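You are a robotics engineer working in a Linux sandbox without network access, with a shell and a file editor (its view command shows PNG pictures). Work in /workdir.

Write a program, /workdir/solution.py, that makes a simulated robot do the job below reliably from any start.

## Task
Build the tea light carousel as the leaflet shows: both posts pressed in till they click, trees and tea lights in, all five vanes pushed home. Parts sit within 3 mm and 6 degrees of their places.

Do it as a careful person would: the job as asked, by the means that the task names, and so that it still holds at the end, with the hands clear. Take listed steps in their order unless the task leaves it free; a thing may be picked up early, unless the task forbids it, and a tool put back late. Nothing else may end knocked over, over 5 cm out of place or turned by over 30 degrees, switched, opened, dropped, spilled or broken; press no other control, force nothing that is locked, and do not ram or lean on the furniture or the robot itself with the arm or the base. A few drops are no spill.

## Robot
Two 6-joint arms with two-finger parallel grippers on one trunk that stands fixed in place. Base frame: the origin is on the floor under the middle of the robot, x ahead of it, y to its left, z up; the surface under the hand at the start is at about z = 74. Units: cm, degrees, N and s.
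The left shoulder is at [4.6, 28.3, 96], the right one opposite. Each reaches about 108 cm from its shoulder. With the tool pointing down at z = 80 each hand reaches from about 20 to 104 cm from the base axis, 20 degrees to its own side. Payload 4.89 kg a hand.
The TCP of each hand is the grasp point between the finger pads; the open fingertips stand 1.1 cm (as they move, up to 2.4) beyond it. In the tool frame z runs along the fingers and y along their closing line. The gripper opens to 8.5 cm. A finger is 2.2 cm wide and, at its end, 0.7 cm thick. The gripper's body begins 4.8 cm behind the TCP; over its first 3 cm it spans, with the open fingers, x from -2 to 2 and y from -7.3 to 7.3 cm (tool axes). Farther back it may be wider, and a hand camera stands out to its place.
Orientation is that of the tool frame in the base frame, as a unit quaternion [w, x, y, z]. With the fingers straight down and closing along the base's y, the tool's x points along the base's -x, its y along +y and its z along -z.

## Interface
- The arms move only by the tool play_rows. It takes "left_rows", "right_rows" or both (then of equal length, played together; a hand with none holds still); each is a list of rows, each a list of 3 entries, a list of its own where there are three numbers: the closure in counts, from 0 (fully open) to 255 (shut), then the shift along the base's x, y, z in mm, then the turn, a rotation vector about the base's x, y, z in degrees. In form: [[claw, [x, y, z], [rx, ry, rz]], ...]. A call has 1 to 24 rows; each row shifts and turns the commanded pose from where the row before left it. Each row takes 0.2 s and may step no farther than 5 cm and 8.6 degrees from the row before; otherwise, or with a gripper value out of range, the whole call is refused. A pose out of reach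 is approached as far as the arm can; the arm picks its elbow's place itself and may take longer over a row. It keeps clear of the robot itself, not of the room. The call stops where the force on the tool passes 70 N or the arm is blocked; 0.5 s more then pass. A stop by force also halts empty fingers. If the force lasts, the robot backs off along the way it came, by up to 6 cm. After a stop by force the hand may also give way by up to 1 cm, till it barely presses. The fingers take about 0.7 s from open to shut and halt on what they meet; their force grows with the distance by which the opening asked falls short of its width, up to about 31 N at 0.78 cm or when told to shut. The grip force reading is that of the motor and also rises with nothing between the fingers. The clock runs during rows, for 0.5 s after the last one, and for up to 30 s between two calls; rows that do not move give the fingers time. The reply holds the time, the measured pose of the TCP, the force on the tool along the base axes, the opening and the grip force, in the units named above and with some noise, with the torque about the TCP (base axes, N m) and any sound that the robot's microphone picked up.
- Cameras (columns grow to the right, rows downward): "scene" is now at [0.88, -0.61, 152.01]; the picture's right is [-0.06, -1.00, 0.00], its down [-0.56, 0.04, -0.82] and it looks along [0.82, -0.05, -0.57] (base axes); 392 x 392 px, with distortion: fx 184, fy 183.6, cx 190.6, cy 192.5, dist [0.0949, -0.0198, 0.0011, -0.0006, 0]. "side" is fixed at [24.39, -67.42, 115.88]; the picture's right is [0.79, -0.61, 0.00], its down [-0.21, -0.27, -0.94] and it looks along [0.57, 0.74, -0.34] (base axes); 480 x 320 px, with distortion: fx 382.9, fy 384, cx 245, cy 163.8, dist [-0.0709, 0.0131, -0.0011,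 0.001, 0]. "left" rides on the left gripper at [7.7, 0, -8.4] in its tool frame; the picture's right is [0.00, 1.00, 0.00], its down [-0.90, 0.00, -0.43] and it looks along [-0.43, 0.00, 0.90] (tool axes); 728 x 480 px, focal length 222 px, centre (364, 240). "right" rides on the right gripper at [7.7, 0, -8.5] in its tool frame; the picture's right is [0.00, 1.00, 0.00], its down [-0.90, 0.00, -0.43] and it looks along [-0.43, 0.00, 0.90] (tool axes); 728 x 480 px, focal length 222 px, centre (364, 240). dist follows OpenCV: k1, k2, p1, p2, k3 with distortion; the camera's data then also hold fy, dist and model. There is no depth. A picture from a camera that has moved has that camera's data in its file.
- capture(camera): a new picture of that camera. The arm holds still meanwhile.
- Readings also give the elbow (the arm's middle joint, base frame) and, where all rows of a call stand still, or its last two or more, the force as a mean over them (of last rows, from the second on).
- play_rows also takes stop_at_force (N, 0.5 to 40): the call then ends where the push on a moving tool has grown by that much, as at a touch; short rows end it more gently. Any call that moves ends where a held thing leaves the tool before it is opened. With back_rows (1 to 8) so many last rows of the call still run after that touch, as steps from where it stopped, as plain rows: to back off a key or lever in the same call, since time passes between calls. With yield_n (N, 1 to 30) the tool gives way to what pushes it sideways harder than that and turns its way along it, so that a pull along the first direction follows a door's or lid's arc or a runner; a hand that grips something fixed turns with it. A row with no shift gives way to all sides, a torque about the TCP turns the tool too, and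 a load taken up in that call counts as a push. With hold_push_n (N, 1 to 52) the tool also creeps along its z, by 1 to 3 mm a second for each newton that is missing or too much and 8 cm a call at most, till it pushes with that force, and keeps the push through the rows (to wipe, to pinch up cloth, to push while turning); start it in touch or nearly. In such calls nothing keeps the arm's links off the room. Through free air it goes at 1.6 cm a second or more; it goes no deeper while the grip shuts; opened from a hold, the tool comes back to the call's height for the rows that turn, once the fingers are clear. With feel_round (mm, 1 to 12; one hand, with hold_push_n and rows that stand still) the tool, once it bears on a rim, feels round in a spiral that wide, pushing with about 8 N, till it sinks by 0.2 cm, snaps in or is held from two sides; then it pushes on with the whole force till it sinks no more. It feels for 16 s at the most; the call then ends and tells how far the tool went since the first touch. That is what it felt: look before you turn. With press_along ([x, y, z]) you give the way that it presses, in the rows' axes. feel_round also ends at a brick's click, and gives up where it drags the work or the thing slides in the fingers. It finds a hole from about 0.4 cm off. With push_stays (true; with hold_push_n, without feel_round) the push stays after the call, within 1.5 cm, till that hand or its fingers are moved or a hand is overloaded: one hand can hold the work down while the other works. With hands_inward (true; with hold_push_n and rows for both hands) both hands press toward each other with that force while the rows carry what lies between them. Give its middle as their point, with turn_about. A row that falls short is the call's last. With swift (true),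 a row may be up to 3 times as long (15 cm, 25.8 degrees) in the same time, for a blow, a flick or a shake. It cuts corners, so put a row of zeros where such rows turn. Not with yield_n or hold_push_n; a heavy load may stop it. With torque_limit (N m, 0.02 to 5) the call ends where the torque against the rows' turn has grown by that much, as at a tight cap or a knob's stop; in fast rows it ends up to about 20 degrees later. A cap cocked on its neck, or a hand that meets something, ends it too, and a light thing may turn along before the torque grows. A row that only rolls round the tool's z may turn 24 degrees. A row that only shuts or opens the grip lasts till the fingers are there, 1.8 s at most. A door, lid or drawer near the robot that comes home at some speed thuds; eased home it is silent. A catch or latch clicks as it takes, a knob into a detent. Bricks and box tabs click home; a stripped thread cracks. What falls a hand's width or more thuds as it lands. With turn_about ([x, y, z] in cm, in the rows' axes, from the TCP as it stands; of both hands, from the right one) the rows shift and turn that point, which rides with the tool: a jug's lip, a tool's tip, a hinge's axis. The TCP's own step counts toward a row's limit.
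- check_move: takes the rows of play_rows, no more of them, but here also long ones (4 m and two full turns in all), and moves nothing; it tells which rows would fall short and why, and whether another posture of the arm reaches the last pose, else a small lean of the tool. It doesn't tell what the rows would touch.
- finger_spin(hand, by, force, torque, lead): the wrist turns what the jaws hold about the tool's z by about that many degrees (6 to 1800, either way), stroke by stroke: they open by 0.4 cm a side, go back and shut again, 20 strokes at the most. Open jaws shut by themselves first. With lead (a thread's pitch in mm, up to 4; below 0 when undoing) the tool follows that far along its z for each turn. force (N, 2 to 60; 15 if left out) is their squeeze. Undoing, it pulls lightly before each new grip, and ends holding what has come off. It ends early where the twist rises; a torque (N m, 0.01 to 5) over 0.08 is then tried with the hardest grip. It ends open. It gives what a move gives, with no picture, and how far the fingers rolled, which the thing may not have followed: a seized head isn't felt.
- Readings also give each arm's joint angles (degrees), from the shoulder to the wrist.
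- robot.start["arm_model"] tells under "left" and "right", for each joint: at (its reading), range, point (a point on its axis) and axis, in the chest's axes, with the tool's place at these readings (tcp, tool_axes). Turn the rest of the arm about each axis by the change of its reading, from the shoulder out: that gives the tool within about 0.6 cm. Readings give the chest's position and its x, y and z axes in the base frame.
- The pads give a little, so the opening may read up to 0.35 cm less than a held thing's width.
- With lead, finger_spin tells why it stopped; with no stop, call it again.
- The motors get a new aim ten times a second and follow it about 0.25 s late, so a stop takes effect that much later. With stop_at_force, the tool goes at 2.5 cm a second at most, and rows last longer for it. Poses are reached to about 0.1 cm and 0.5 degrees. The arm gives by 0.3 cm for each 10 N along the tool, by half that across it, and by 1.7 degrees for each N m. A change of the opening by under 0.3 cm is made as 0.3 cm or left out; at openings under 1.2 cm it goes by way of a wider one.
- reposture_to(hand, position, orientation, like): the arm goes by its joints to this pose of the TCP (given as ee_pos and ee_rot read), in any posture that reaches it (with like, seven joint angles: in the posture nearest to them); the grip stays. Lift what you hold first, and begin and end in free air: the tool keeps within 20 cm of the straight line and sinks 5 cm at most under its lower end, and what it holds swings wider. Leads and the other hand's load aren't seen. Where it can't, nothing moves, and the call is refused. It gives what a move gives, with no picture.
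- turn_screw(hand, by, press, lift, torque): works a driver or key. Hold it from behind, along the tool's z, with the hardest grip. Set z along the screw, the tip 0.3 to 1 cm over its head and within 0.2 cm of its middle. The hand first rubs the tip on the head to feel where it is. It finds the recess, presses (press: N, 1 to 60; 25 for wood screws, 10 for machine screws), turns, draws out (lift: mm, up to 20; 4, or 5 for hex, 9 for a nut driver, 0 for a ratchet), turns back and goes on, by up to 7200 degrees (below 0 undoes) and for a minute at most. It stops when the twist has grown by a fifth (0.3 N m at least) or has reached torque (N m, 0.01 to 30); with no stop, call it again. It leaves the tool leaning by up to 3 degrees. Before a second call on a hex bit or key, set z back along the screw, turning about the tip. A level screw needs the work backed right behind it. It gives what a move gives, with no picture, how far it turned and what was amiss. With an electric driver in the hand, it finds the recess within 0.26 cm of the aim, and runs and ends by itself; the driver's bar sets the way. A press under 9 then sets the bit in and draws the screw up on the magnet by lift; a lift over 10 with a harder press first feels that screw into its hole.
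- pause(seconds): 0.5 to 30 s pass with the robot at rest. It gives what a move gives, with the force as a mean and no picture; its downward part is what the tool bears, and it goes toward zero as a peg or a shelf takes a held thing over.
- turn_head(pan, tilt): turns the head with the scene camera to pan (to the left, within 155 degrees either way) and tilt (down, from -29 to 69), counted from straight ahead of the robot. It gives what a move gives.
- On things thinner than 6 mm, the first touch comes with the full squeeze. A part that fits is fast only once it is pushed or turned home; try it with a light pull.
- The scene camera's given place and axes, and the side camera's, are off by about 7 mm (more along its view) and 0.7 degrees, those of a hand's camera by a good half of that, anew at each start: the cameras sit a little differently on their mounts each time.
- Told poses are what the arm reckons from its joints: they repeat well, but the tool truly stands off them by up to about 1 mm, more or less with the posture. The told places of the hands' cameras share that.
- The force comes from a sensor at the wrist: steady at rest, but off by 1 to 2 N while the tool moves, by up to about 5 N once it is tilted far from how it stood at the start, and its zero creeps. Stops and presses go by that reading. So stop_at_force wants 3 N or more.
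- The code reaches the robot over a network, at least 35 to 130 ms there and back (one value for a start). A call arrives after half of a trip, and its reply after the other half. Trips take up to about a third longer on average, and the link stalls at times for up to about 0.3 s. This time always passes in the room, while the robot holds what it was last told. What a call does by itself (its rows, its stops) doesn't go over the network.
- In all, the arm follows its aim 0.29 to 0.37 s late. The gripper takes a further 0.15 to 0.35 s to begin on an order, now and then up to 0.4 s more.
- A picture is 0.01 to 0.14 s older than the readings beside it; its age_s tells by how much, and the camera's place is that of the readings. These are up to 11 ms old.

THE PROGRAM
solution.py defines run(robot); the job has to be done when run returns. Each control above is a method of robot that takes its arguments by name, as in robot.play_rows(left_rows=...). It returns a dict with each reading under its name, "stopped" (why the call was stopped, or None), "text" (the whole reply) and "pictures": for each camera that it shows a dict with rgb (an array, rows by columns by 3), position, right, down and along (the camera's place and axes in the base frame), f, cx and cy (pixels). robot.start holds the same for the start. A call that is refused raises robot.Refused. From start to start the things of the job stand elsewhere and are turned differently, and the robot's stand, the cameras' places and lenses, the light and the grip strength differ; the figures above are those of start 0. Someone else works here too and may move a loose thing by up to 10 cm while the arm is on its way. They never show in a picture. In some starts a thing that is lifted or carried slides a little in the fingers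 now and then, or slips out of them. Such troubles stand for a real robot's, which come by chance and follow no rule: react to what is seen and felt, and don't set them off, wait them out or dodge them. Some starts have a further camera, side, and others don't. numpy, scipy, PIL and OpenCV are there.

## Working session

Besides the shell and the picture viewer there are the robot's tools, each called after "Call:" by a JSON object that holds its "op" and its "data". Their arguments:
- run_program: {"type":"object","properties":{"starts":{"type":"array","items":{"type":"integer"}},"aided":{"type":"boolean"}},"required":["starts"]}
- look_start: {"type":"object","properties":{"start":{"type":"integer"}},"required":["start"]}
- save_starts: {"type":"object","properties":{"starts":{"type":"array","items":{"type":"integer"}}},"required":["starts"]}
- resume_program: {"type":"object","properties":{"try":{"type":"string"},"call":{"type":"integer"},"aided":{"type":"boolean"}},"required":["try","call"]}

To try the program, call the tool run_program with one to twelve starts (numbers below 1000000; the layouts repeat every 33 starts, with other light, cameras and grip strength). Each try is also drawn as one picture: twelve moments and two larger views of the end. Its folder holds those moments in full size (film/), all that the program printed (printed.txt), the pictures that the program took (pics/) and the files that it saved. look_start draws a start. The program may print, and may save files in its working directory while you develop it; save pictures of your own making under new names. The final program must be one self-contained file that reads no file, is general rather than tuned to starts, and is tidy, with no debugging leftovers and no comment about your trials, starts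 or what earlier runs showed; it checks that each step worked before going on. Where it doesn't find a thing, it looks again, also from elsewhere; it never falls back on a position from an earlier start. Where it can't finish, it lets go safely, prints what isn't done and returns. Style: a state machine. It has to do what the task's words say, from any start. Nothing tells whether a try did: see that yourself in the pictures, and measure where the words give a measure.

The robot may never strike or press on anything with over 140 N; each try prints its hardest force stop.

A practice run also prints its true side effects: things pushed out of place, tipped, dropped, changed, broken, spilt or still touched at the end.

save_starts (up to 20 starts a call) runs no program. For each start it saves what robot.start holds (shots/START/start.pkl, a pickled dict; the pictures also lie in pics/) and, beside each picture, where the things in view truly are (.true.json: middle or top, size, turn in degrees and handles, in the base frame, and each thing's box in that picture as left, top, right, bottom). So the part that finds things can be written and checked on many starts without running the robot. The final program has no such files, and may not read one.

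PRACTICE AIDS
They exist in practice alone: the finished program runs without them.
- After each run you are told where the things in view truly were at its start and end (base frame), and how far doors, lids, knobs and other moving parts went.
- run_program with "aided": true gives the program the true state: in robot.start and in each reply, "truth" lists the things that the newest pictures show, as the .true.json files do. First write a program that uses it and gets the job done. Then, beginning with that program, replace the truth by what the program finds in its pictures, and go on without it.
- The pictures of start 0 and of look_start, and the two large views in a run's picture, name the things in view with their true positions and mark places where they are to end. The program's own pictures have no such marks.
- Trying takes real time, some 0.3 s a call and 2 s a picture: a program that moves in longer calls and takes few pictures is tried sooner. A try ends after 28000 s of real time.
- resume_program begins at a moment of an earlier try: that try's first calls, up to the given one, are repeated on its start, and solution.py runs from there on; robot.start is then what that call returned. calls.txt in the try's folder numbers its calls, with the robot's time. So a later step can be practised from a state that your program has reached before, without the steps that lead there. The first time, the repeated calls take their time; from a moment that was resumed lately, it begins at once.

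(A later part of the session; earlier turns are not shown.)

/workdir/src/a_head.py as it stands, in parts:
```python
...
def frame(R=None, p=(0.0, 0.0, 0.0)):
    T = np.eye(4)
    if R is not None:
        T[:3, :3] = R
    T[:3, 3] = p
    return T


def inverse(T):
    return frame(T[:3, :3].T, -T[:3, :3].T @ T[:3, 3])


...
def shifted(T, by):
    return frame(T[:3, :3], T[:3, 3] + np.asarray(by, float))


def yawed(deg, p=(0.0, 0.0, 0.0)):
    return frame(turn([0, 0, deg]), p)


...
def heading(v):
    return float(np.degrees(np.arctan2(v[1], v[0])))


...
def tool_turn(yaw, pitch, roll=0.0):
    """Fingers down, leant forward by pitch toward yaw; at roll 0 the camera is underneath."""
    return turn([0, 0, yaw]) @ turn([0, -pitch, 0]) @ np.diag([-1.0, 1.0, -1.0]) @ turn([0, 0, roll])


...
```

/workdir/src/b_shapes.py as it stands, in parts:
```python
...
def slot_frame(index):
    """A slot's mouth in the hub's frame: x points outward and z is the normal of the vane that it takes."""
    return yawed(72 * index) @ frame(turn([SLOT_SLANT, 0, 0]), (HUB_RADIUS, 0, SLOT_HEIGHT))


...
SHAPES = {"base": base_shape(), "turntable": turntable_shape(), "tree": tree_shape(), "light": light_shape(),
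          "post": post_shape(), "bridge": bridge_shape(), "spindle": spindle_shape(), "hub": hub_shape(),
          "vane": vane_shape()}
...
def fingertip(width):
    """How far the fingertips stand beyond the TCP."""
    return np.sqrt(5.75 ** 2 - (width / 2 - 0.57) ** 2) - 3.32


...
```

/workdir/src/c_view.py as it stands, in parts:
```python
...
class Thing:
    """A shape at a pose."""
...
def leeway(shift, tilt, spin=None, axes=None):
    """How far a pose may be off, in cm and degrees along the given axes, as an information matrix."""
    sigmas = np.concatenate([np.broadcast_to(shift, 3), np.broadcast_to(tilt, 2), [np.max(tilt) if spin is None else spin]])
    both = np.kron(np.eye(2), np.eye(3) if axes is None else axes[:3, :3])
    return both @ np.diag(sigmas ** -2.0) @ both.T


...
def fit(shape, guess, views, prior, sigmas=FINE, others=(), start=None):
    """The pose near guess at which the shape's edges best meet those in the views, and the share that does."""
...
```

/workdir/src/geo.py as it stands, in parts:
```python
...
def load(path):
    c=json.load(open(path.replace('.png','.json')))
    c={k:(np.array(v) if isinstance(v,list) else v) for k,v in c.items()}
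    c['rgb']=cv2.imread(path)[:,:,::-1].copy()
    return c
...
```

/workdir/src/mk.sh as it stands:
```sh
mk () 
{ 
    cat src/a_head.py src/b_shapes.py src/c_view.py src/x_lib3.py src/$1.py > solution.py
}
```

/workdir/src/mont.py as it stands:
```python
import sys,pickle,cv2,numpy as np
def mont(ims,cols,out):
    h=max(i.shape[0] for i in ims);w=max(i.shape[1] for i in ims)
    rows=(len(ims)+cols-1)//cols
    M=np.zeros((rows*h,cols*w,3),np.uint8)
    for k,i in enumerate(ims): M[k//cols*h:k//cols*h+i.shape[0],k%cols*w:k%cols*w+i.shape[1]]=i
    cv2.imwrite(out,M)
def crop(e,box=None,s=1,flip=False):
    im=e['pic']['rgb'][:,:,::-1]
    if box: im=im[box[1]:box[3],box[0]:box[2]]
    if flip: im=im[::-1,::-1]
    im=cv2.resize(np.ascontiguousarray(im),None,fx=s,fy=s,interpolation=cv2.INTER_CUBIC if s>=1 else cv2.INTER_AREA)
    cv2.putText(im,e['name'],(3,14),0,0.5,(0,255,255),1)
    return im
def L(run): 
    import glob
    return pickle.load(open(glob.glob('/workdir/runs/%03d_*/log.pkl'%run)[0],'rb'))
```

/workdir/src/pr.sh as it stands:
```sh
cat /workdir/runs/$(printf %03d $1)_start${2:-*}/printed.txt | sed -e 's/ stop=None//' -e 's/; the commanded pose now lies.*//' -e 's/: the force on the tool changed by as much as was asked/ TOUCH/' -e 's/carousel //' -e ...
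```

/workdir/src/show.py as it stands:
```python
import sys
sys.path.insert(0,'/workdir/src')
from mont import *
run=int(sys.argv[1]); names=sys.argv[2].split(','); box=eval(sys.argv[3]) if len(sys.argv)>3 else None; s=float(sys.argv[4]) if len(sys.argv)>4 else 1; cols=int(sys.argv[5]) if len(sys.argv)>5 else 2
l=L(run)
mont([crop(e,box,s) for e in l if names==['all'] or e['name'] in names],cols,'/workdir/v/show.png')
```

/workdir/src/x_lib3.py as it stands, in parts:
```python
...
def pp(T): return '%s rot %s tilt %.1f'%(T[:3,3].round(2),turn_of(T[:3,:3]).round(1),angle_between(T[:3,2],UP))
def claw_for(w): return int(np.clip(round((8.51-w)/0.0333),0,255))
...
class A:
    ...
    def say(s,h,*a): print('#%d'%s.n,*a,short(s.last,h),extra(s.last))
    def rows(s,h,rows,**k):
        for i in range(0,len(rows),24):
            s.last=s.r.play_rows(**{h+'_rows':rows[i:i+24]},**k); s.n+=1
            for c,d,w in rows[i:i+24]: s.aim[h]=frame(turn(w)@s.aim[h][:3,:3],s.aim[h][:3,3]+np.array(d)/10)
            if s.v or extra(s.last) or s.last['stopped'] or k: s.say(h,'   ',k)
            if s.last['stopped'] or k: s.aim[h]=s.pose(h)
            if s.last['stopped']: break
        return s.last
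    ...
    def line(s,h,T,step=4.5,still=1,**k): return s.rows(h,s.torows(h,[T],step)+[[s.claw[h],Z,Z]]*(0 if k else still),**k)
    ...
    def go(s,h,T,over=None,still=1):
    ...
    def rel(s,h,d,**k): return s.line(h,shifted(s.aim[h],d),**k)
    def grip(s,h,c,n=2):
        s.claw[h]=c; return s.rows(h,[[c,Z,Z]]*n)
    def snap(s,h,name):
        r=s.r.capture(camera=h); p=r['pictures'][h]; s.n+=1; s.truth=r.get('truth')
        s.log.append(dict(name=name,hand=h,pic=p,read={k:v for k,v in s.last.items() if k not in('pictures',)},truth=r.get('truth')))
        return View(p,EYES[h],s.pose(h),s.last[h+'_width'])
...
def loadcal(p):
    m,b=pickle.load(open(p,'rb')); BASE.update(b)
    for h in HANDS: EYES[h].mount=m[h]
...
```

Call:
{"op": "resume_program", "data": {"try": "015_start33", "call": 265, "aided": true}}

```text
start 33: the program ran to its end; ended at 484 s after 39 calls; force stops 0; side effects: none; picture: runs/016_start33/film.png
truly, at the start (base frame, cm): carousel turntable middle [73.7, 25.9, 76.5], turned 100.0 degrees; wooden tree middle [78.0, 34.0, 77.5], turned 178.0 degrees; beeswax tea light middle [68.4, -19.0, 75.7], turned -90.0 degrees; wooden tree middle [82.0, 16.9, 77.5], turned 5.0 degrees; beeswax tea light middle [75.2, -38.1, 75.4], turned 61.0 degrees; carousel bridge middle [64.9, -6.7, 75.4], turned -107.0 degrees; carousel spindle middle [90.4, 26.0, 82.4], turned -90.0 degrees; carousel hub middle [79.6, -14.5, 75.9], turned -176.0 degrees; carousel vane middle [89.7, -17.5, 75.7], turned 0.0 degrees; carousel vane middle [89.7, -24.5, 75.7], turned 0.0 degrees; carousel vane middle [89.7, -31.5, 75.7], turned 0.0 degrees; carousel vane middle [78.7, -24.5, 75.7], turned 0.0 degrees; carousel vane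 middle [78.7, -31.5, 75.7], turned 0.0 degrees; carousel post middle [90.4, 33.0, 81.7], turned -90.0 degrees; carousel post middle [90.4, 19.0, 81.7], turned -90.0 degrees; carousel project board middle [80.4, 0.0, 75.1], turned -90.0 degrees
truly, at the end (base frame, cm): carousel turntable middle [83.7, 0.0, 78.6], turned 94.0 degrees; wooden tree middle [83.5, 2.8, 80.5], turned 124.0 degrees; beeswax tea light middle [90.5, -0.1, 77.7], turned -21.0 degrees; wooden tree middle [83.9, -2.9, 80.5], turned -48.0 degrees; beeswax tea light middle [76.8, 0.0, 77.7], turned 62.0 degrees; carousel bridge middle [83.7, 0.0, 88.4], turned -90.0 degrees; carousel spindle middle [83.7, -0.1, 86.2], turned -108.0 degrees; carousel hub middle [83.7, -0.1, 93.4], turned -162.0 degrees; carousel vane middle [89.7, -17.5, 75.7], turned 0.0 degrees; carousel vane middle [89.7, -24.5, 75.7], turned 0.0 degrees; carousel vane middle [89.7, -31.5, 75.7], turned 0.0 degrees; carousel vane middle [78.7, -24.5, 75.7], turned 0.0 degrees; carousel vane middle [78.7, -31.5, 75.7], turned 0.0 degrees; carousel post middle [83.7, 7.2, 82.4], turned -102.0 degrees; carousel post middle [83.7, -7.2, 82.4], turned -102.0 degrees; carousel base middle [83.7, 0.0, 76.4], turned -90.0 degrees
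2
   TRUE carousel spindle [83.7, -0.1, 86.2] -108.0 0 [78.7, 93.7]
[83.65 -0.11 93.56]
#8 located hub [ 79.62 -14.55  74.9 ] rot [   0.1    0.2 -176. ] tilt 0.2 mid [ 79.62 -14.55  75.9 ] support 0.86
   TRUE carousel hub [79.6, -14.5, 75.9] -176.0 0 [74.9, 76.9]
az 13.963586458374749
#10 at r t440.4 p[79.26, -14.71, 77.67] f[0.8, 1.5, 0.7] tq[-0.23, 0.18, -0.04] w6.44 g0.0 stop=None 
#12 gripped r t442.9 p[79.22, -14.7, 77.65] f[0.3, 1.6, 0.7] tq[-0.22, 0.13, -0.06] w5.17 g24.6 stop=None 
#14 lifted r t444.5 p[79.27, -14.74, 80.62] f[0.8, 1.4, -0.7] tq[-0.19, 0.11, -0.06] w5.17 g24.5 stop=None 
in hand 0.8780998666945625 [-0.03 -0.01 -0.  ] rot [ 0.2 -0.2 -0. ] tilt 0.3
   TRUE carousel hub [79.7, -14.6, 78.9] -176.0 0 [77.9, 79.9]
over 0.815030832359908 [83.66 -0.16 94.28] rot [  -0.5   -0.1 -162. ] tilt 0.4 goal [83.65 -0.11 92.7 ] rot [  -0.   -0. -162.] tilt 0.0
   TRUE carousel hub [83.7, -0.1, 95.3] -162.0 0 [94.3, 96.3]
#20     {'stop_at_force': 4} r t453.8 p[83.31, -0.34, 95.11] f[0.7, 1.5, 2.0] tq[-0.18, 0.14, 0.0] w5.17 g24.9 stop=None 
   TRUE carousel hub [83.7, -0.1, 93.4] -162.0 0 [92.4, 94.4]
   TRUE carousel base [83.7, 0.0, 76.4] -90.0 0 [74.9, 77.9]
   TRUE carousel turntable [83.7, 0.0, 78.6] 94.0 0 [77.0, 80.2]
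expected [83.67 -0.14 92.38] rot [  -0.2   -0.2 -162. ] tilt 0.2
#22 press 0 r t455.2 p[83.29, -0.34, 95.09] f[0.7, 1.4, 4.4] tq[-0.15, 0.14, 0.02] w5.17 g24.6 stop=None 
#23 press 1 r t456.6 p[83.27, -0.33, 95.08] f[0.5, 1.6, 7.8] tq[-0.17, 0.12, 0.01] w5.17 g25.1 stop=None 
#24 press 2 r t457.9 p[83.26, -0.33, 95.07] f[0.5, 1.2, 11.1] tq[-0.14, 0.14, 0.02] w5.17 g24.4 stop=None 
#25 press 3 r t459.3 p[83.26, -0.32, 95.07] f[0.6, 1.8, 14.3] tq[-0.15, 0.11, 0.0] w5.17 g24.5 stop=None 
#26 press 4 r t460.6 p[83.27, -0.27, 94.94] f[0.4, 1.5, 15.4] tq[-0.1, 0.06, 0.02] w5.17 g25.0 stop=None 
   TRUE carousel hub [83.7, -0.1, 93.4] -162.0 0 [92.4, 94.4]
#34 located hubset [83.73 -0.1  92.41] rot [  -0.    -0.2 -161.7] tilt 0.1 mid [83.73 -0.1  93.41] support 0.82
   TRUE carousel hub [83.7, -0.1, 93.4] -162.0 0 [92.4, 94.4]
#39 located vane [ 74.59 -24.55  75.83] rot [-0.4 -0.5  0.2] tilt 0.6 mid [ 78.66 -24.54  75.86] support 0.86
   TRUE carousel vane [89.7, -17.5, 75.7] 0.0 0 [75.6, 75.9]
   TRUE carousel vane [89.7, -24.5, 75.7] 0.0 0 [75.6, 75.9]
   TRUE carousel vane [89.7, -31.5, 75.7] 0.0 0 [75.6, 75.9]
   TRUE carousel vane [78.7, -24.5, 75.7] 0.0 0 [75.6, 75.9]
   TRUE carousel vane [78.7, -31.5, 75.7] 0.0 0 [75.6, 75.9]
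```

```bash
cd /workdir; sh src/pr.sh 16 33 230 | grep -v "TRUE base"; tail -1 runs/016_start33/calls.txt; python3 src/show.py 16 hub_over,hub_open,hubset0,hubset1,vane0,vane1 "(184,60,544,340)" 1.4 3
```

```text
#4 located spindleset [83.56 -0.21 78.56] rot [-0.4  0.4 -0. ] tilt 0.5 mid [83.61 -0.16 86.06] support 0.62
   TRUE spindle [83.7, -0.1, 86.2] -108.0 0 [78.7, 93.7]
[83.65 -0.11 93.56]
#8 located hub [ 79.62 -14.55  74.9 ] rot [   0.1    0.2 -176. ] tilt 0.2 mid [ 79.62 -14.55  75.9 ] support 0.86
   TRUE hub [79.6, -14.5, 75.9] -176.0 0 [74.9, 76.9]
az 13.963586458374749
#10 at r t440.4 p[79.26, -14.71, 77.67] f[0.8, 1.5, 0.7] tq[-0.23, 0.18, -0.04] w6.44 g0.0 
#12 gripped r t442.9 p[79.22, -14.7, 77.65] f[0.3, 1.6, 0.7] tq[-0.22, 0.13, -0.06] w5.17 g24.6 
#14 lifted r t444.5 p[79.27, -14.74, 80.62] f[0.8, 1.4, -0.7] tq[-0.19, 0.11, -0.06] w5.17 g24.5 
in hand 0.8780998666945625 [-0.03 -0.01 -0.  ] rot [ 0.2 -0.2 -0. ] tilt 0.3
   TRUE hub [79.7, -14.6, 78.9] -176.0 0 [77.9, 79.9]
over 0.815030832359908 [83.66 -0.16 94.28] rot [  -0.5   -0.1 -162. ] tilt 0.4 goal [83.65 -0.11 92.7 ] rot [  -0.   -0. -162.] tilt 0.0
   TRUE hub [83.7, -0.1, 95.3] -162.0 0 [94.3, 96.3]
#20     {'stop_at_force': 4} r t453.8 p[83.31, -0.34, 95.11] f[0.7, 1.5, 2.0] tq[-0.18, 0.14, 0.0] w5.17 g24.9 
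   TRUE hub [83.7, -0.1, 93.4] -162.0 0 [92.4, 94.4]
   TRUE turntable [83.7, 0.0, 78.6] 94.0 0 [77.0, 80.2]
expected [83.67 -0.14 92.38] rot [  -0.2   -0.2 -162. ] tilt 0.2
#22 press 0 r t455.2 p[83.29, -0.34, 95.09] f[0.7, 1.4, 4.4] tq[-0.15, 0.14, 0.02] w5.17 g24.6 
#23 press 1 r t456.6 p[83.27, -0.33, 95.08] f[0.5, 1.6, 7.8] tq[-0.17, 0.12, 0.01] w5.17 g25.1 
#24 press 2 r t457.9 p[83.26, -0.33, 95.07] f[0.5, 1.2, 11.1] tq[-0.14, 0.14, 0.02] w5.17 g24.4 
#25 press 3 r t459.3 p[83.26, -0.32, 95.07] f[0.6, 1.8, 14.3] tq[-0.15, 0.11, 0.0] w5.17 g24.5 
#26 press 4 r t460.6 p[83.27, -0.27, 94.94] f[0.4, 1.5, 15.4] tq[-0.1, 0.06, 0.02] w5.17 g25.0 
   TRUE hub [83.7, -0.1, 93.4] -162.0 0 [92.4, 94.4]
#34 located hubset [83.73 -0.1  92.41] rot [  -0.    -0.2 -161.7] tilt 0.1 mid [83.73 -0.1  93.41] support 0.82
   TRUE hub [83.7, -0.1, 93.4] -162.0 0 [92.4, 94.4]
#39 located vane [ 74.59 -24.55  75.83] rot [-0.4 -0.5  0.2] tilt 0.6 mid [ 78.66 -24.54  75.86] support 0.86
   TRUE vane [89.7, -17.5, 75.7] 0.0 0 [75.6, 75.9]
   TRUE vane [89.7, -24.5, 75.7] 0.0 0 [75.6, 75.9]
   TRUE vane [89.7, -31.5, 75.7] 0.0 0 [75.6, 75.9]
   TRUE vane [78.7, -24.5, 75.7] 0.0 0 [75.6, 75.9]
   TRUE vane [78.7, -31.5, 75.7] 0.0 0 [75.6, 75.9]
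304 483.8 s capture
```

View /workdir/v/show.png

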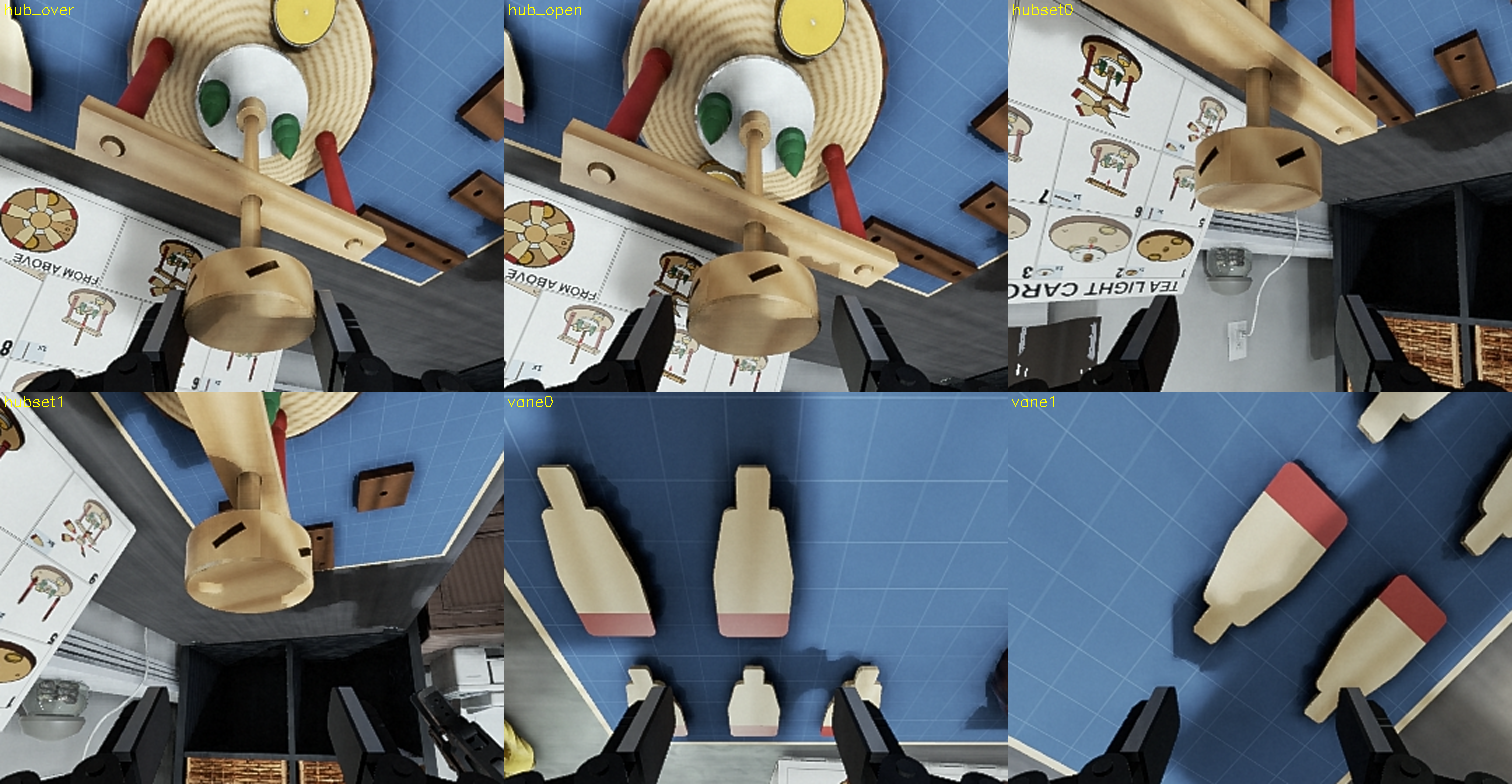

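```bash
cd /workdir; cat >> src/x_lib3.py <<'EOF'
def vane_grasp(P,roll=180,at=5.9,pitch=0,depth=0.55):
    R=tool_turn(0,pitch,roll); return P@frame(R,np.array([at,0,-depth])-fingertip(3.5)*R[:,2])
def pick_vane(a,h,P,name,roll=180,at=5.9,pitch=0,over=84):
    G=vane_grasp(P,roll,at,pitch); a.claw[h]=claw_for(5.0)
    a.go(h,shifted(G,[0,0,3]),over=over); a.line(h,G,step=1.5); a.snap(h,name+'_pre')
    a.grip(h,255); a.say(h,'gripped'); a.rel(h,[0,0,3],step=1); v=a.snap(h,name+'_lift'); H=inverse(G)@P
    T,sup=fit(SHAPES['vane'],v.tool@H,[v],leeway(0.1,2,2)); print('in hand',sup,pp(inverse(v.tool@H)@T))
    return inverse(v.tool)@T
def high(a):
    for t in a.truth:
        if t['centre'][2]>85 or t['name'][-4:] in('base','able'): print('      ',t['name'][9:],t['centre'],t.get('yaw'),t.get('tilt'),end='')
    print()
EOF
cat > src/e3.py <<'EOF'

CLAW={'left':claw_for(3),'right':claw_for(6.5)}
def job(a):
    loadcal('/workdir/runs/013_start33/cal.pkl'); h='right'
    HB,P=pickle.load(open('/workdir/runs/016_start33/st.pkl','rb'))
    P=yawed(heading(P[:3,0]),[*P[:2,3],75.76])
    H=pick_vane(a,h,P,'v')
    slot=HB@slot_frame(1); out=slot[:3,0]; T=slot@inverse(H)
    a.go(h,shifted(T,out*3),over=97); v=a.snap(h,'far'); high(a)
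    a.line(h,shifted(T,out*0.5)); v=a.snap(h,'near'); high(a)
    Q,sup=fit(SHAPES['vane'],v.tool@H,[v],leeway(0.1,2,2)); print('vane',sup,pp(inverse(slot)@Q))
    Q2,sup=fit(SHAPES['hub'],HB,[v],leeway(0.1,0.5,2),others=[Thing('vane',Q)]); print('hub',sup,pp(Q2))
    for k in range(11):
        a.rows(h,[[255,list(out*-2.0),Z],[255,Z,Z],[255,Z,Z]]); a.say(h,'push',k); a.snap(h,'push%d'%k); high(a)
EOF
. src/mk.sh; mk e3
```

```text
(no output)
```

Call:
{"op": "resume_program", "data": {"try": "016_start33", "call": 304, "aided": true}}

```text
start 33: the program ran to its end; ended at 522 s after 33 calls; force stops 0; side effects: carousel vane is still touched; picture: runs/017_start33/film.png
truly, at the start (base frame, cm): carousel turntable middle [73.7, 25.9, 76.5], turned 100.0 degrees; wooden tree middle [78.0, 34.0, 77.5], turned 178.0 degrees; beeswax tea light middle [68.4, -19.0, 75.7], turned -90.0 degrees; wooden tree middle [82.0, 16.9, 77.5], turned 5.0 degrees; beeswax tea light middle [75.2, -38.1, 75.4], turned 61.0 degrees; carousel bridge middle [64.9, -6.7, 75.4], turned -107.0 degrees; carousel spindle middle [90.4, 26.0, 82.4], turned -90.0 degrees; carousel hub middle [79.6, -14.5, 75.9], turned -176.0 degrees; carousel vane middle [89.7, -17.5, 75.7], turned 0.0 degrees; carousel vane middle [89.7, -24.5, 75.7], turned 0.0 degrees; carousel vane middle [89.7, -31.5, 75.7], turned 0.0 degrees; carousel vane middle [78.7, -24.5, 75.7], turned 0.0 degrees; carousel vane middle [78.7, -31.5, 75.7], turned 0.0 degrees; carousel post middle [90.4, 33.0, 81.7], turned -90.0 degrees; carousel post middle [90.4, 19.0, 81.7], turned -90.0 degrees; carousel project board middle [80.4, 0.0, 75.1], turned -90.0 degrees
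truly, at the end (base frame, cm): carousel turntable middle [83.8, 0.3, 79.2], turned 94.0 degrees; wooden tree middle [83.6, 3.3, 81.0], turned 125.0 degrees; beeswax tea light middle [90.6, 0.3, 78.4], turned -20.0 degrees; wooden tree middle [84.0, -2.4, 81.4], turned -47.0 degrees; beeswax tea light middle [76.9, 0.3, 78.3], turned 62.0 degrees; carousel bridge middle [83.8, 1.1, 89.0], turned -90.0 degrees; carousel spindle middle [83.7, 1.0, 86.8], turned -104.0 degrees; carousel hub middle [83.7, 1.7, 94.0], turned -163.0 degrees; carousel vane middle [89.7, -17.5, 75.7], turned 0.0 degrees; carousel vane middle [89.7, -24.5, 75.7], turned 0.0 degrees; carousel vane middle [89.7, -31.5, 75.7], turned 0.0 degrees; carousel vane middle [83.9, -4.9, 93.4], turned -91.0 degrees; carousel vane middle [78.7, -31.5, 75.7], turned 0.0 degrees; carousel post middle [83.7, 7.8, 82.5], turned -102.0 degrees; carousel post middle [83.8, -6.5, 83.6], turned -102.0 degrees; carousel base middle [83.8, 0.2, 77.1], turned -90.0 degrees
    hub [83.7, 0.4, 93.4] -163.0 1       vane [83.8, -6.3, 93.4] -91.0 30       base [83.7, 0.0, 76.4] -90.0 0
#20 push 4 r t513.6 p[82.95, -8.13, 94.9] f[0.7, -1.4, 0.1] tq[-0.27, 0.11, -0.13] w3.59 g24.5 stop=None 
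       turntable [83.7, 0.0, 78.6] 94.0 0       bridge [83.7, 0.1, 88.5] -90.0 0       spindle [83.7, 0.2, 86.2] -106.0 2       hub [83.7, 0.5, 93.4] -163.0 1       vane [83.9, -6.2, 93.4] -91.0 30       base [83.7, 0.0, 76.4] -90.0 0
#22 push 5 r t515.0 p[82.99, -7.92, 94.97] f[0.6, -1.8, 0.5] tq[-0.22, 0.07, -0.09] w3.59 g25.1 stop=None 
       turntable [83.7, 0.0, 78.7] 94.0 1       bridge [83.8, 0.3, 88.5] -90.0 1       spindle [83.7, 0.3, 86.3] -106.0 3       hub [83.7, 0.7, 93.5] -162.0 1       vane [83.9, -6.0, 93.5] -91.0 30       base [83.7, 0.0, 76.5] -90.0 1
#24 push 6 r t516.5 p[83.03, -7.73, 94.92] f[0.4, -1.9, 0.7] tq[-0.2, 0.07, -0.1] w3.59 g24.5 stop=None 
       turntable [83.8, 0.1, 78.8] 94.0 1       bridge [83.8, 0.5, 88.6] -90.0 2       spindle [83.7, 0.5, 86.4] -105.0 3       hub [83.8, 0.9, 93.6] -162.0 1       vane [84.0, -5.8, 93.4] -91.0 30       base [83.8, 0.1, 76.6] -90.0 1
#26 push 7 r t517.9 p[83.04, -7.52, 94.91] f[1.1, -1.7, 1.2] tq[-0.2, 0.17, -0.11] w3.59 g24.6 stop=None 
       turntable [83.8, 0.1, 78.9] 94.0 2       bridge [83.8, 0.6, 88.8] -90.0 2       spindle [83.8, 0.6, 86.5] -104.0 4       hub [83.8, 1.1, 93.7] -163.0 2       vane [83.9, -5.6, 93.4] -91.0 30       base [83.8, 0.1, 76.7] -90.0 2
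#28 push 8 r t519.4 p[83.0, -7.32, 94.93] f[1.4, -1.8, 1.1] tq[-0.17, 0.21, -0.09] w3.59 g24.7 stop=None 
       turntable [83.8, 0.2, 79.0] 94.0 3       bridge [83.8, 0.8, 88.8] -90.0 3       spindle [83.8, 0.7, 86.6] -103.0 4       hub [83.8, 1.3, 93.8] -162.0 2       vane [83.9, -5.4, 93.4] -91.0 30       base [83.8, 0.1, 76.8] -90.0 3
#30 push 9 r t520.8 p[83.04, -7.12, 94.92] f[1.0, -2.1, 1.4] tq[-0.13, 0.17, -0.08] w3.59 g24.7 stop=None 
       turntable [83.8, 0.3, 79.1] 94.0 3       bridge [83.8, 0.9, 88.9] -90.0 3       spindle [83.8, 0.9, 86.7] -103.0 5       hub [83.8, 1.5, 93.9] -162.0 3       vane [83.9, -5.2, 93.4] -91.0 30       base [83.8, 0.2, 76.9] -90.0 3
#32 push 10 r t522.3 p[82.98, -6.86, 94.94] f[1.4, -1.8, 1.2] tq[-0.17, 0.2, -0.12] w3.59 g24.3 stop=None 
       turntable [83.8, 0.3, 79.2] 94.0 4       bridge [83.8, 1.1, 89.0] -90.0 4       spindle [83.7, 1.0, 86.8] -104.0 6       hub [83.7, 1.7, 94.0] -163.0 2       vane [83.9, -4.9, 93.4] -91.0 30       base [83.8, 0.2, 77.1] -90.0 4
```

```bash
cd /workdir; sh src/pr.sh 17 33 330; tail -1 runs/017_start33/calls.txt; python3 src/show.py 17 v_lift,far,near,push3,push7,push10 "(184,140,544,420)" 1.4 3
```

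```text
UNREACHABLE -1.5154052846678 [ 80.49 -24.53  84.  ] [   3.11   44.51  -26.67    0.      0.   -177.06]
#5 gripped r t498.0 p[80.47, -24.48, 77.55] f[0.2, 0.2, 0.3] tq[-0.05, 0.04, 0.01] w3.59 g24.6 
in hand 0.8903688777666794 [0.01 0.07 0.12] rot [ 0.7 -0.1 -0.6] tilt 0.7
       turntable [83.7, 0.0, 78.6] 94.0 0       bridge [83.7, 0.0, 88.4] -90.0 0       spindle [83.7, -0.1, 86.2] -108.0 0       hub [83.7, -0.1, 93.4] -162.0 0       vane [83.9, -9.5, 93.3] -91.0 30       base [83.7, 0.0, 76.4] -90.0 0
       turntable [83.7, 0.0, 78.6] 94.0 0       bridge [83.7, 0.0, 88.4] -90.0 0       spindle [83.7, -0.1, 86.2] -108.0 0       hub [83.7, -0.1, 93.4] -162.0 0       vane [83.9, -7.0, 93.3] -91.0 30       base [83.7, 0.0, 76.4] -90.0 0
vane 0.7761072044257904 [ 0.4   0.19 -0.02] rot [-0.  -0.  -1.5] tilt 0.1
hub 0.8012377885882854 [83.72 -0.12 92.38] rot [   0.    -0.2 -162. ] tilt 0.1
#12 push 0 r t507.8 p[83.03, -8.78, 94.86] f[1.3, 1.0, -0.2] tq[-0.15, 0.19, -0.04] w3.59 g25.1 
       turntable [83.7, 0.0, 78.6] 94.0 0       bridge [83.7, 0.0, 88.4] -90.0 0       spindle [83.7, -0.1, 86.2] -108.0 0       hub [83.7, -0.1, 93.4] -162.0 0       vane [83.9, -6.8, 93.3] -91.0 30       base [83.7, 0.0, 76.4] -90.0 0
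#14 push 1 r t509.2 p[83.01, -8.61, 94.85] f[1.2, 1.5, -0.2] tq[-0.22, 0.16, -0.08] w3.59 g24.3 
       turntable [83.7, 0.0, 78.6] 94.0 0       bridge [83.7, 0.0, 88.4] -90.0 0       spindle [83.7, 0.0, 86.2] -108.0 0       hub [83.7, 0.0, 93.4] -162.0 0       vane [83.9, -6.6, 93.4] -91.0 30       base [83.7, 0.0, 76.4] -90.0 0
#16 push 2 r t510.7 p[82.93, -8.4, 94.88] f[1.0, 1.4, -0.2] tq[-0.2, 0.13, -0.08] w3.59 g25.2 
       turntable [83.7, 0.0, 78.6] 94.0 0       bridge [83.7, 0.0, 88.4] -90.0 0       spindle [83.7, 0.1, 86.2] -108.0 1       hub [83.7, 0.2, 93.4] -162.0 1       vane [83.8, -6.4, 93.4] -91.0 30       base [83.7, 0.0, 76.4] -90.0 0
#18 push 3 r t512.1 p[82.92, -8.25, 94.85] f[1.0, -0.3, 0.1] tq[-0.28, 0.15, -0.12] w3.59 g24.8 
       turntable [83.7, 0.0, 78.6] 94.0 0       bridge [83.7, 0.1, 88.4] -90.0 0       spindle [83.7, 0.1, 86.2] -107.0 2       hub [83.7, 0.4, 93.4] -163.0 1       vane [83.8, -6.3, 93.4] -91.0 30       base [83.7, 0.0, 76.4] -90.0 0
#20 push 4 r t513.6 p[82.95, -8.13, 94.9] f[0.7, -1.4, 0.1] tq[-0.27, 0.11, -0.13] w3.59 g24.5 
       turntable [83.7, 0.0, 78.6] 94.0 0       bridge [83.7, 0.1, 88.5] -90.0 0       spindle [83.7, 0.2, 86.2] -106.0 2       hub [83.7, 0.5, 93.4] -163.0 1       vane [83.9, -6.2, 93.4] -91.0 30       base [83.7, 0.0, 76.4] -90.0 0
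#22 push 5 r t515.0 p[82.99, -7.92, 94.97] f[0.6, -1.8, 0.5] tq[-0.22, 0.07, -0.09] w3.59 g25.1 
       turntable [83.7, 0.0, 78.7] 94.0 1       bridge [83.8, 0.3, 88.5] -90.0 1       spindle [83.7, 0.3, 86.3] -106.0 3       hub [83.7, 0.7, 93.5] -162.0 1       vane [83.9, -6.0, 93.5] -91.0 30       base [83.7, 0.0, 76.5] -90.0 1
#24 push 6 r t516.5 p[83.03, -7.73, 94.92] f[0.4, -1.9, 0.7] tq[-0.2, 0.07, -0.1] w3.59 g24.5 
       turntable [83.8, 0.1, 78.8] 94.0 1       bridge [83.8, 0.5, 88.6] -90.0 2       spindle [83.7, 0.5, 86.4] -105.0 3       hub [83.8, 0.9, 93.6] -162.0 1       vane [84.0, -5.8, 93.4] -91.0 30       base [83.8, 0.1, 76.6] -90.0 1
#26 push 7 r t517.9 p[83.04, -7.52, 94.91] f[1.1, -1.7, 1.2] tq[-0.2, 0.17, -0.11] w3.59 g24.6 
       turntable [83.8, 0.1, 78.9] 94.0 2       bridge [83.8, 0.6, 88.8] -90.0 2       spindle [83.8, 0.6, 86.5] -104.0 4       hub [83.8, 1.1, 93.7] -163.0 2       vane [83.9, -5.6, 93.4] -91.0 30       base [83.8, 0.1, 76.7] -90.0 2
#28 push 8 r t519.4 p[83.0, -7.32, 94.93] f[1.4, -1.8, 1.1] tq[-0.17, 0.21, -0.09] w3.59 g24.7 
       turntable [83.8, 0.2, 79.0] 94.0 3       bridge [83.8, 0.8, 88.8] -90.0 3       spindle [83.8, 0.7, 86.6] -103.0 4       hub [83.8, 1.3, 93.8] -162.0 2       vane [83.9, -5.4, 93.4] -91.0 30       base [83.8, 0.1, 76.8] -90.0 3
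#30 push 9 r t520.8 p[83.04, -7.12, 94.92] f[1.0, -2.1, 1.4] tq[-0.13, 0.17, -0.08] w3.59 g24.7 
       turntable [83.8, 0.3, 79.1] 94.0 3       bridge [83.8, 0.9, 88.9] -90.0 3       spindle [83.8, 0.9, 86.7] -103.0 5       hub [83.8, 1.5, 93.9] -162.0 3       vane [83.9, -5.2, 93.4] -91.0 30       base [83.8, 0.2, 76.9] -90.0 3
#32 push 10 r t522.3 p[82.98, -6.86, 94.94] f[1.4, -1.8, 1.2] tq[-0.17, 0.2, -0.12] w3.59 g24.3 
       turntable [83.8, 0.3, 79.2] 94.0 4       bridge [83.8, 1.1, 89.0] -90.0 4       spindle [83.7, 1.0, 86.8] -104.0 6       hub [83.7, 1.7, 94.0] -163.0 2       vane [83.9, -4.9, 93.4] -91.0 30       base [83.8, 0.2, 77.1] -90.0 4
337 522.3 s capture
```

View /workdir/v/show.png

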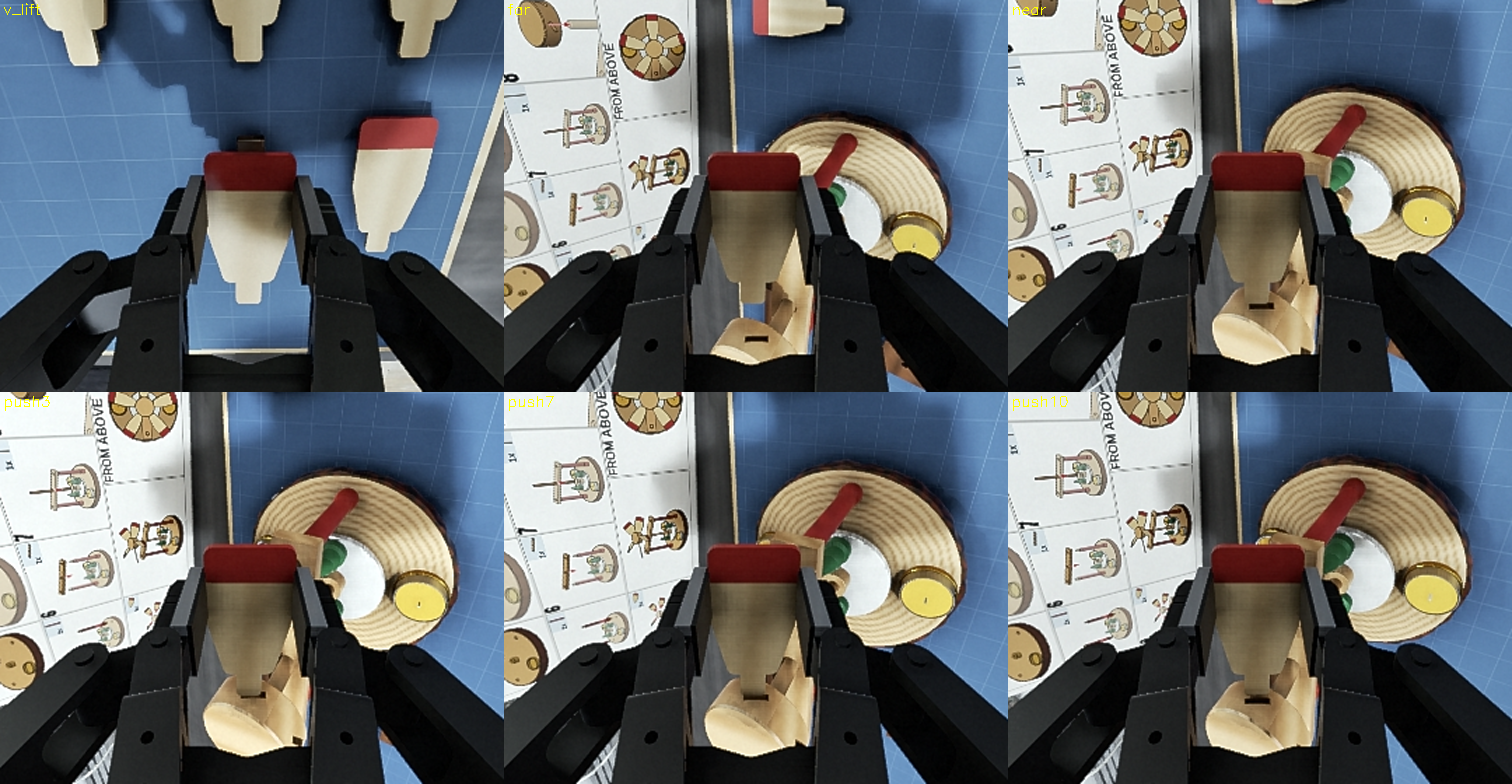

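```bash
cd /workdir; cat > src/e3.py <<'EOF'

CLAW={'left':claw_for(3),'right':255}
def job(a):
    loadcal('/workdir/runs/013_start33/cal.pkl'); h='right'
    HB,P=pickle.load(open('/workdir/runs/016_start33/st.pkl','rb'))
    H=inverse(vane_grasp(np.eye(4)))
    for it in range(3):
        v=a.snap(h,'near')
        Q,sup=fit(SHAPES['vane'],v.tool@H,[v],leeway((0.2,0.03,0.1),(0.3,1),1,axes=v.tool@H))
        Q2,sup2=fit(SHAPES['hub'],HB,[v],leeway((0.1,0.1,0.03),0.3,2),others=[Thing('vane',Q)])
        slot=Q2@slot_frame(1); out=slot[:3,0]; print('vane in slot',sup,sup2,pp(inverse(slot)@Q))
        if it==2: break
        T=slot@inverse(Q)@v.tool; T=T@inverse(v.tool)@a.aim[h]
        a.line(h,shifted(T,out*1.2),still=0); a.line(h,shifted(T,out*0.4))
    for k in range(11):
        a.rows(h,[[255,list(out*-2.0),Z],[255,Z,Z],[255,Z,Z]]); a.say(h,'push',k); a.snap(h,'push%d'%k); high(a)
EOF
. src/mk.sh; mk e3
```

```text
(no output)
```

Call:
{"op": "resume_program", "data": {"try": "017_start33", "call": 314, "aided": true}}

```text
start 33: the program ran to its end; ended at 527 s after 29 calls; force stops 0; side effects: carousel vane is still touched; picture: runs/018_start33/film.png
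truly, at the start (base frame, cm): carousel turntable middle [73.7, 25.9, 76.5], turned 100.0 degrees; wooden tree middle [78.0, 34.0, 77.5], turned 178.0 degrees; beeswax tea light middle [68.4, -19.0, 75.7], turned -90.0 degrees; wooden tree middle [82.0, 16.9, 77.5], turned 5.0 degrees; beeswax tea light middle [75.2, -38.1, 75.4], turned 61.0 degrees; carousel bridge middle [64.9, -6.7, 75.4], turned -107.0 degrees; carousel spindle middle [90.4, 26.0, 82.4], turned -90.0 degrees; carousel hub middle [79.6, -14.5, 75.9], turned -176.0 degrees; carousel vane middle [89.7, -17.5, 75.7], turned 0.0 degrees; carousel vane middle [89.7, -24.5, 75.7], turned 0.0 degrees; carousel vane middle [89.7, -31.5, 75.7], turned 0.0 degrees; carousel vane middle [78.7, -24.5, 75.7], turned 0.0 degrees; carousel vane middle [78.7, -31.5, 75.7], turned 0.0 degrees; carousel post middle [90.4, 33.0, 81.7], turned -90.0 degrees; carousel post middle [90.4, 19.0, 81.7], turned -90.0 degrees; carousel project board middle [80.4, 0.0, 75.1], turned -90.0 degrees
truly, at the end (base frame, cm): carousel turntable middle [83.7, 0.3, 79.2], turned 94.0 degrees; wooden tree middle [83.5, 3.3, 81.0], turned 125.0 degrees; beeswax tea light middle [90.5, 0.2, 78.3], turned -21.0 degrees; wooden tree middle [83.9, -2.4, 81.3], turned -48.0 degrees; beeswax tea light middle [76.8, 0.3, 78.3], turned 62.0 degrees; carousel bridge middle [83.7, 1.1, 89.0], turned -90.0 degrees; carousel spindle middle [83.7, 1.0, 86.8], turned -102.0 degrees; carousel hub middle [83.7, 1.7, 94.0], turned -161.0 degrees; carousel vane middle [89.7, -17.5, 75.7], turned 0.0 degrees; carousel vane middle [89.7, -24.5, 75.7], turned 0.0 degrees; carousel vane middle [89.7, -31.5, 75.7], turned 0.0 degrees; carousel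 vane middle [83.7, -5.0, 93.3], turned -90.0 degrees; carousel vane middle [78.7, -31.5, 75.7], turned 0.0 degrees; carousel post middle [83.7, 7.8, 82.5], turned -102.0 degrees; carousel post middle [83.7, -6.6, 83.5], turned -102.0 degrees; carousel base middle [83.7, 0.2, 77.0], turned -90.0 degrees
  hub [83.8, 0.4, 93.4] -163.0 1       vane [83.8, -6.3, 93.3] -90.0 31       base [83.7, 0.0, 76.4] -90.0 0
#16 push 4 r t518.0 p[82.87, -8.14, 94.84] f[0.5, -1.8, 0.2] tq[-0.22, 0.07, -0.11] w3.59 g24.7 stop=None 
       turntable [83.7, 0.0, 78.6] 94.0 0       bridge [83.7, 0.1, 88.4] -90.0 0       spindle [83.8, 0.2, 86.2] -106.0 2       hub [83.8, 0.5, 93.4] -163.0 1       vane [83.8, -6.2, 93.3] -90.0 31       base [83.7, 0.0, 76.4] -90.0 0
#18 push 5 r t519.5 p[82.89, -7.96, 94.88] f[1.0, -2.2, 1.1] tq[-0.18, 0.17, -0.09] w3.59 g25.1 stop=None 
       turntable [83.8, 0.0, 78.7] 94.0 1       bridge [83.8, 0.3, 88.5] -90.0 1       spindle [83.8, 0.3, 86.3] -106.0 2       hub [83.8, 0.6, 93.5] -163.0 1       vane [83.8, -6.0, 93.4] -90.0 31       base [83.7, 0.0, 76.5] -90.0 1
#20 push 6 r t520.9 p[82.88, -7.76, 94.85] f[1.1, -1.9, 0.9] tq[-0.2, 0.1, -0.13] w3.59 g25.1 stop=None 
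       turntable [83.7, 0.1, 78.8] 94.0 1       bridge [83.7, 0.4, 88.6] -90.0 1       spindle [83.7, 0.4, 86.4] -105.0 3       hub [83.8, 0.9, 93.6] -162.0 0       vane [83.8, -5.8, 93.3] -90.0 31       base [83.7, 0.1, 76.6] -90.0 1
#22 push 7 r t522.4 p[82.86, -7.6, 94.89] f[1.1, -2.2, 1.3] tq[-0.15, 0.13, -0.1] w3.59 g25.0 stop=None 
       turntable [83.7, 0.1, 78.9] 94.0 2       bridge [83.7, 0.6, 88.7] -90.0 2       spindle [83.7, 0.5, 86.5] -105.0 4       hub [83.7, 1.0, 93.7] -162.0 1       vane [83.8, -5.6, 93.4] -90.0 31       base [83.7, 0.1, 76.7] -90.0 2
#24 push 8 r t523.8 p[82.89, -7.37, 94.85] f[1.1, -1.7, 0.9] tq[-0.19, 0.11, -0.12] w3.59 g24.4 stop=None 
       turntable [83.7, 0.2, 79.0] 94.0 2       bridge [83.7, 0.7, 88.8] -90.0 3       spindle [83.7, 0.7, 86.6] -104.0 4       hub [83.7, 1.2, 93.8] -161.0 2       vane [83.8, -5.4, 93.3] -90.0 31       base [83.7, 0.1, 76.8] -90.0 3
#26 push 9 r t525.3 p[82.86, -7.09, 94.88] f[1.2, -1.9, 1.2] tq[-0.17, 0.12, -0.13] w3.59 g24.5 stop=None 
       turntable [83.7, 0.2, 79.1] 94.0 3       bridge [83.7, 0.9, 88.9] -90.0 3       spindle [83.7, 0.9, 86.7] -103.0 5       hub [83.7, 1.5, 93.9] -161.0 2       vane [83.7, -5.2, 93.3] -90.0 31       base [83.7, 0.2, 76.9] -90.0 3
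#28 push 10 r t526.7 p[82.84, -6.92, 94.89] f[1.1, -1.8, 1.1] tq[-0.19, 0.12, -0.14] w3.59 g24.8 stop=None 
       turntable [83.7, 0.3, 79.2] 94.0 4       bridge [83.7, 1.1, 89.0] -90.0 4       spindle [83.7, 1.0, 86.8] -102.0 6       hub [83.7, 1.7, 94.0] -161.0 2       vane [83.7, -5.0, 93.3] -90.0 31       base [83.7, 0.2, 77.0] -90.0 4
```

```bash
cd /workdir; sh src/pr.sh 18 33 330 | head -24; tail -1 runs/018_start33/calls.txt
```

```text
vane in slot 0.7748052202343026 0.7949833463925887 [ 0.34  0.2  -0.04] rot [-0.6  0.2 -1. ] tilt 0.7
vane in slot 0.7559622762940423 0.7906510373992185 [0.43 0.03 0.04] rot [ 0.   0.1 -0.1] tilt 0.1
vane in slot 0.7615339413797347 0.8042186157661936 [ 0.47 -0.02  0.03] rot [ 0.  -0.1 -0.3] tilt 0.1
#8 push 0 r t512.3 p[82.84, -8.87, 94.84] f[1.0, 1.3, -0.2] tq[-0.18, 0.14, -0.06] w3.59 g24.8 
       turntable [83.7, 0.0, 78.6] 94.0 0       bridge [83.7, 0.0, 88.4] -90.0 0       spindle [83.7, -0.1, 86.2] -108.0 0       hub [83.7, -0.1, 93.4] -162.0 0       vane [83.7, -6.9, 93.3] -90.0 31       base [83.7, 0.0, 76.4] -90.0 0
#10 push 1 r t513.7 p[82.86, -8.69, 94.82] f[0.9, 1.7, -0.2] tq[-0.21, 0.14, -0.1] w3.59 g25.0 
       turntable [83.7, 0.0, 78.6] 94.0 0       bridge [83.7, 0.0, 88.4] -90.0 0       spindle [83.7, -0.1, 86.2] -108.0 0       hub [83.7, -0.1, 93.4] -162.0 0       vane [83.8, -6.7, 93.3] -90.0 31       base [83.7, 0.0, 76.4] -90.0 0
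#12 push 2 r t515.2 p[82.84, -8.49, 94.8] f[0.7, 1.7, -0.3] tq[-0.23, 0.11, -0.11] w3.59 g24.4 
       turntable [83.7, 0.0, 78.6] 94.0 0       bridge [83.7, 0.0, 88.4] -90.0 0       spindle [83.7, 0.0, 86.2] -108.0 1       hub [83.7, 0.1, 93.4] -162.0 1       vane [83.8, -6.5, 93.3] -90.0 31       base [83.7, 0.0, 76.4] -90.0 0
#14 push 3 r t516.6 p[82.85, -8.25, 94.81] f[0.5, 0.0, 0.0] tq[-0.21, 0.09, -0.07] w3.59 g24.7 
       turntable [83.7, 0.0, 78.6] 94.0 0       bridge [83.7, 0.1, 88.4] -90.0 0       spindle [83.7, 0.1, 86.2] -107.0 2       hub [83.8, 0.4, 93.4] -163.0 1       vane [83.8, -6.3, 93.3] -90.0 31       base [83.7, 0.0, 76.4] -90.0 0
#16 push 4 r t518.0 p[82.87, -8.14, 94.84] f[0.5, -1.8, 0.2] tq[-0.22, 0.07, -0.11] w3.59 g24.7 
       turntable [83.7, 0.0, 78.6] 94.0 0       bridge [83.7, 0.1, 88.4] -90.0 0       spindle [83.8, 0.2, 86.2] -106.0 2       hub [83.8, 0.5, 93.4] -163.0 1       vane [83.8, -6.2, 93.3] -90.0 31       base [83.7, 0.0, 76.4] -90.0 0
#18 push 5 r t519.5 p[82.89, -7.96, 94.88] f[1.0, -2.2, 1.1] tq[-0.18, 0.17, -0.09] w3.59 g25.1 
       turntable [83.8, 0.0, 78.7] 94.0 1       bridge [83.8, 0.3, 88.5] -90.0 1       spindle [83.8, 0.3, 86.3] -106.0 2       hub [83.8, 0.6, 93.5] -163.0 1       vane [83.8, -6.0, 93.4] -90.0 31       base [83.7, 0.0, 76.5] -90.0 1
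#20 push 6 r t520.9 p[82.88, -7.76, 94.85] f[1.1, -1.9, 0.9] tq[-0.2, 0.1, -0.13] w3.59 g25.1 
       turntable [83.7, 0.1, 78.8] 94.0 1       bridge [83.7, 0.4, 88.6] -90.0 1       spindle [83.7, 0.4, 86.4] -105.0 3       hub [83.8, 0.9, 93.6] -162.0 0       vane [83.8, -5.8, 93.3] -90.0 31       base [83.7, 0.1, 76.6] -90.0 1
#22 push 7 r t522.4 p[82.86, -7.6, 94.89] f[1.1, -2.2, 1.3] tq[-0.15, 0.13, -0.1] w3.59 g25.0 
       turntable [83.7, 0.1, 78.9] 94.0 2       bridge [83.7, 0.6, 88.7] -90.0 2       spindle [83.7, 0.5, 86.5] -105.0 4       hub [83.7, 1.0, 93.7] -162.0 1       vane [83.8, -5.6, 93.4] -90.0 31       base [83.7, 0.1, 76.7] -90.0 2
#24 push 8 r t523.8 p[82.89, -7.37, 94.85] f[1.1, -1.7, 0.9] tq[-0.19, 0.11, -0.12] w3.59 g24.4 
       turntable [83.7, 0.2, 79.0] 94.0 2       bridge [83.7, 0.7, 88.8] -90.0 3       spindle [83.7, 0.7, 86.6] -104.0 4       hub [83.7, 1.2, 93.8] -161.0 2       vane [83.8, -5.4, 93.3] -90.0 31       base [83.7, 0.1, 76.8] -90.0 3
#26 push 9 r t525.3 p[82.86, -7.09, 94.88] f[1.2, -1.9, 1.2] tq[-0.17, 0.12, -0.13] w3.59 g24.5 
       turntable [83.7, 0.2, 79.1] 94.0 3       bridge [83.7, 0.9, 88.9] -90.0 3       spindle [83.7, 0.9, 86.7] -103.0 5       hub [83.7, 1.5, 93.9] -161.0 2       vane [83.7, -5.2, 93.3] -90.0 31       base [83.7, 0.2, 76.9] -90.0 3
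#28 push 10 r t526.7 p[82.84, -6.92, 94.89] f[1.1, -1.8, 1.1] tq[-0.19, 0.12, -0.14] w3.59 g24.8 
343 526.8 s capture
```

```bash
cd /workdir; python3 src/show.py 18 push0,push1,push2,push3,push4,push6 "(324,320,404,400)" 6.3 3
```

```text
(no output)
```

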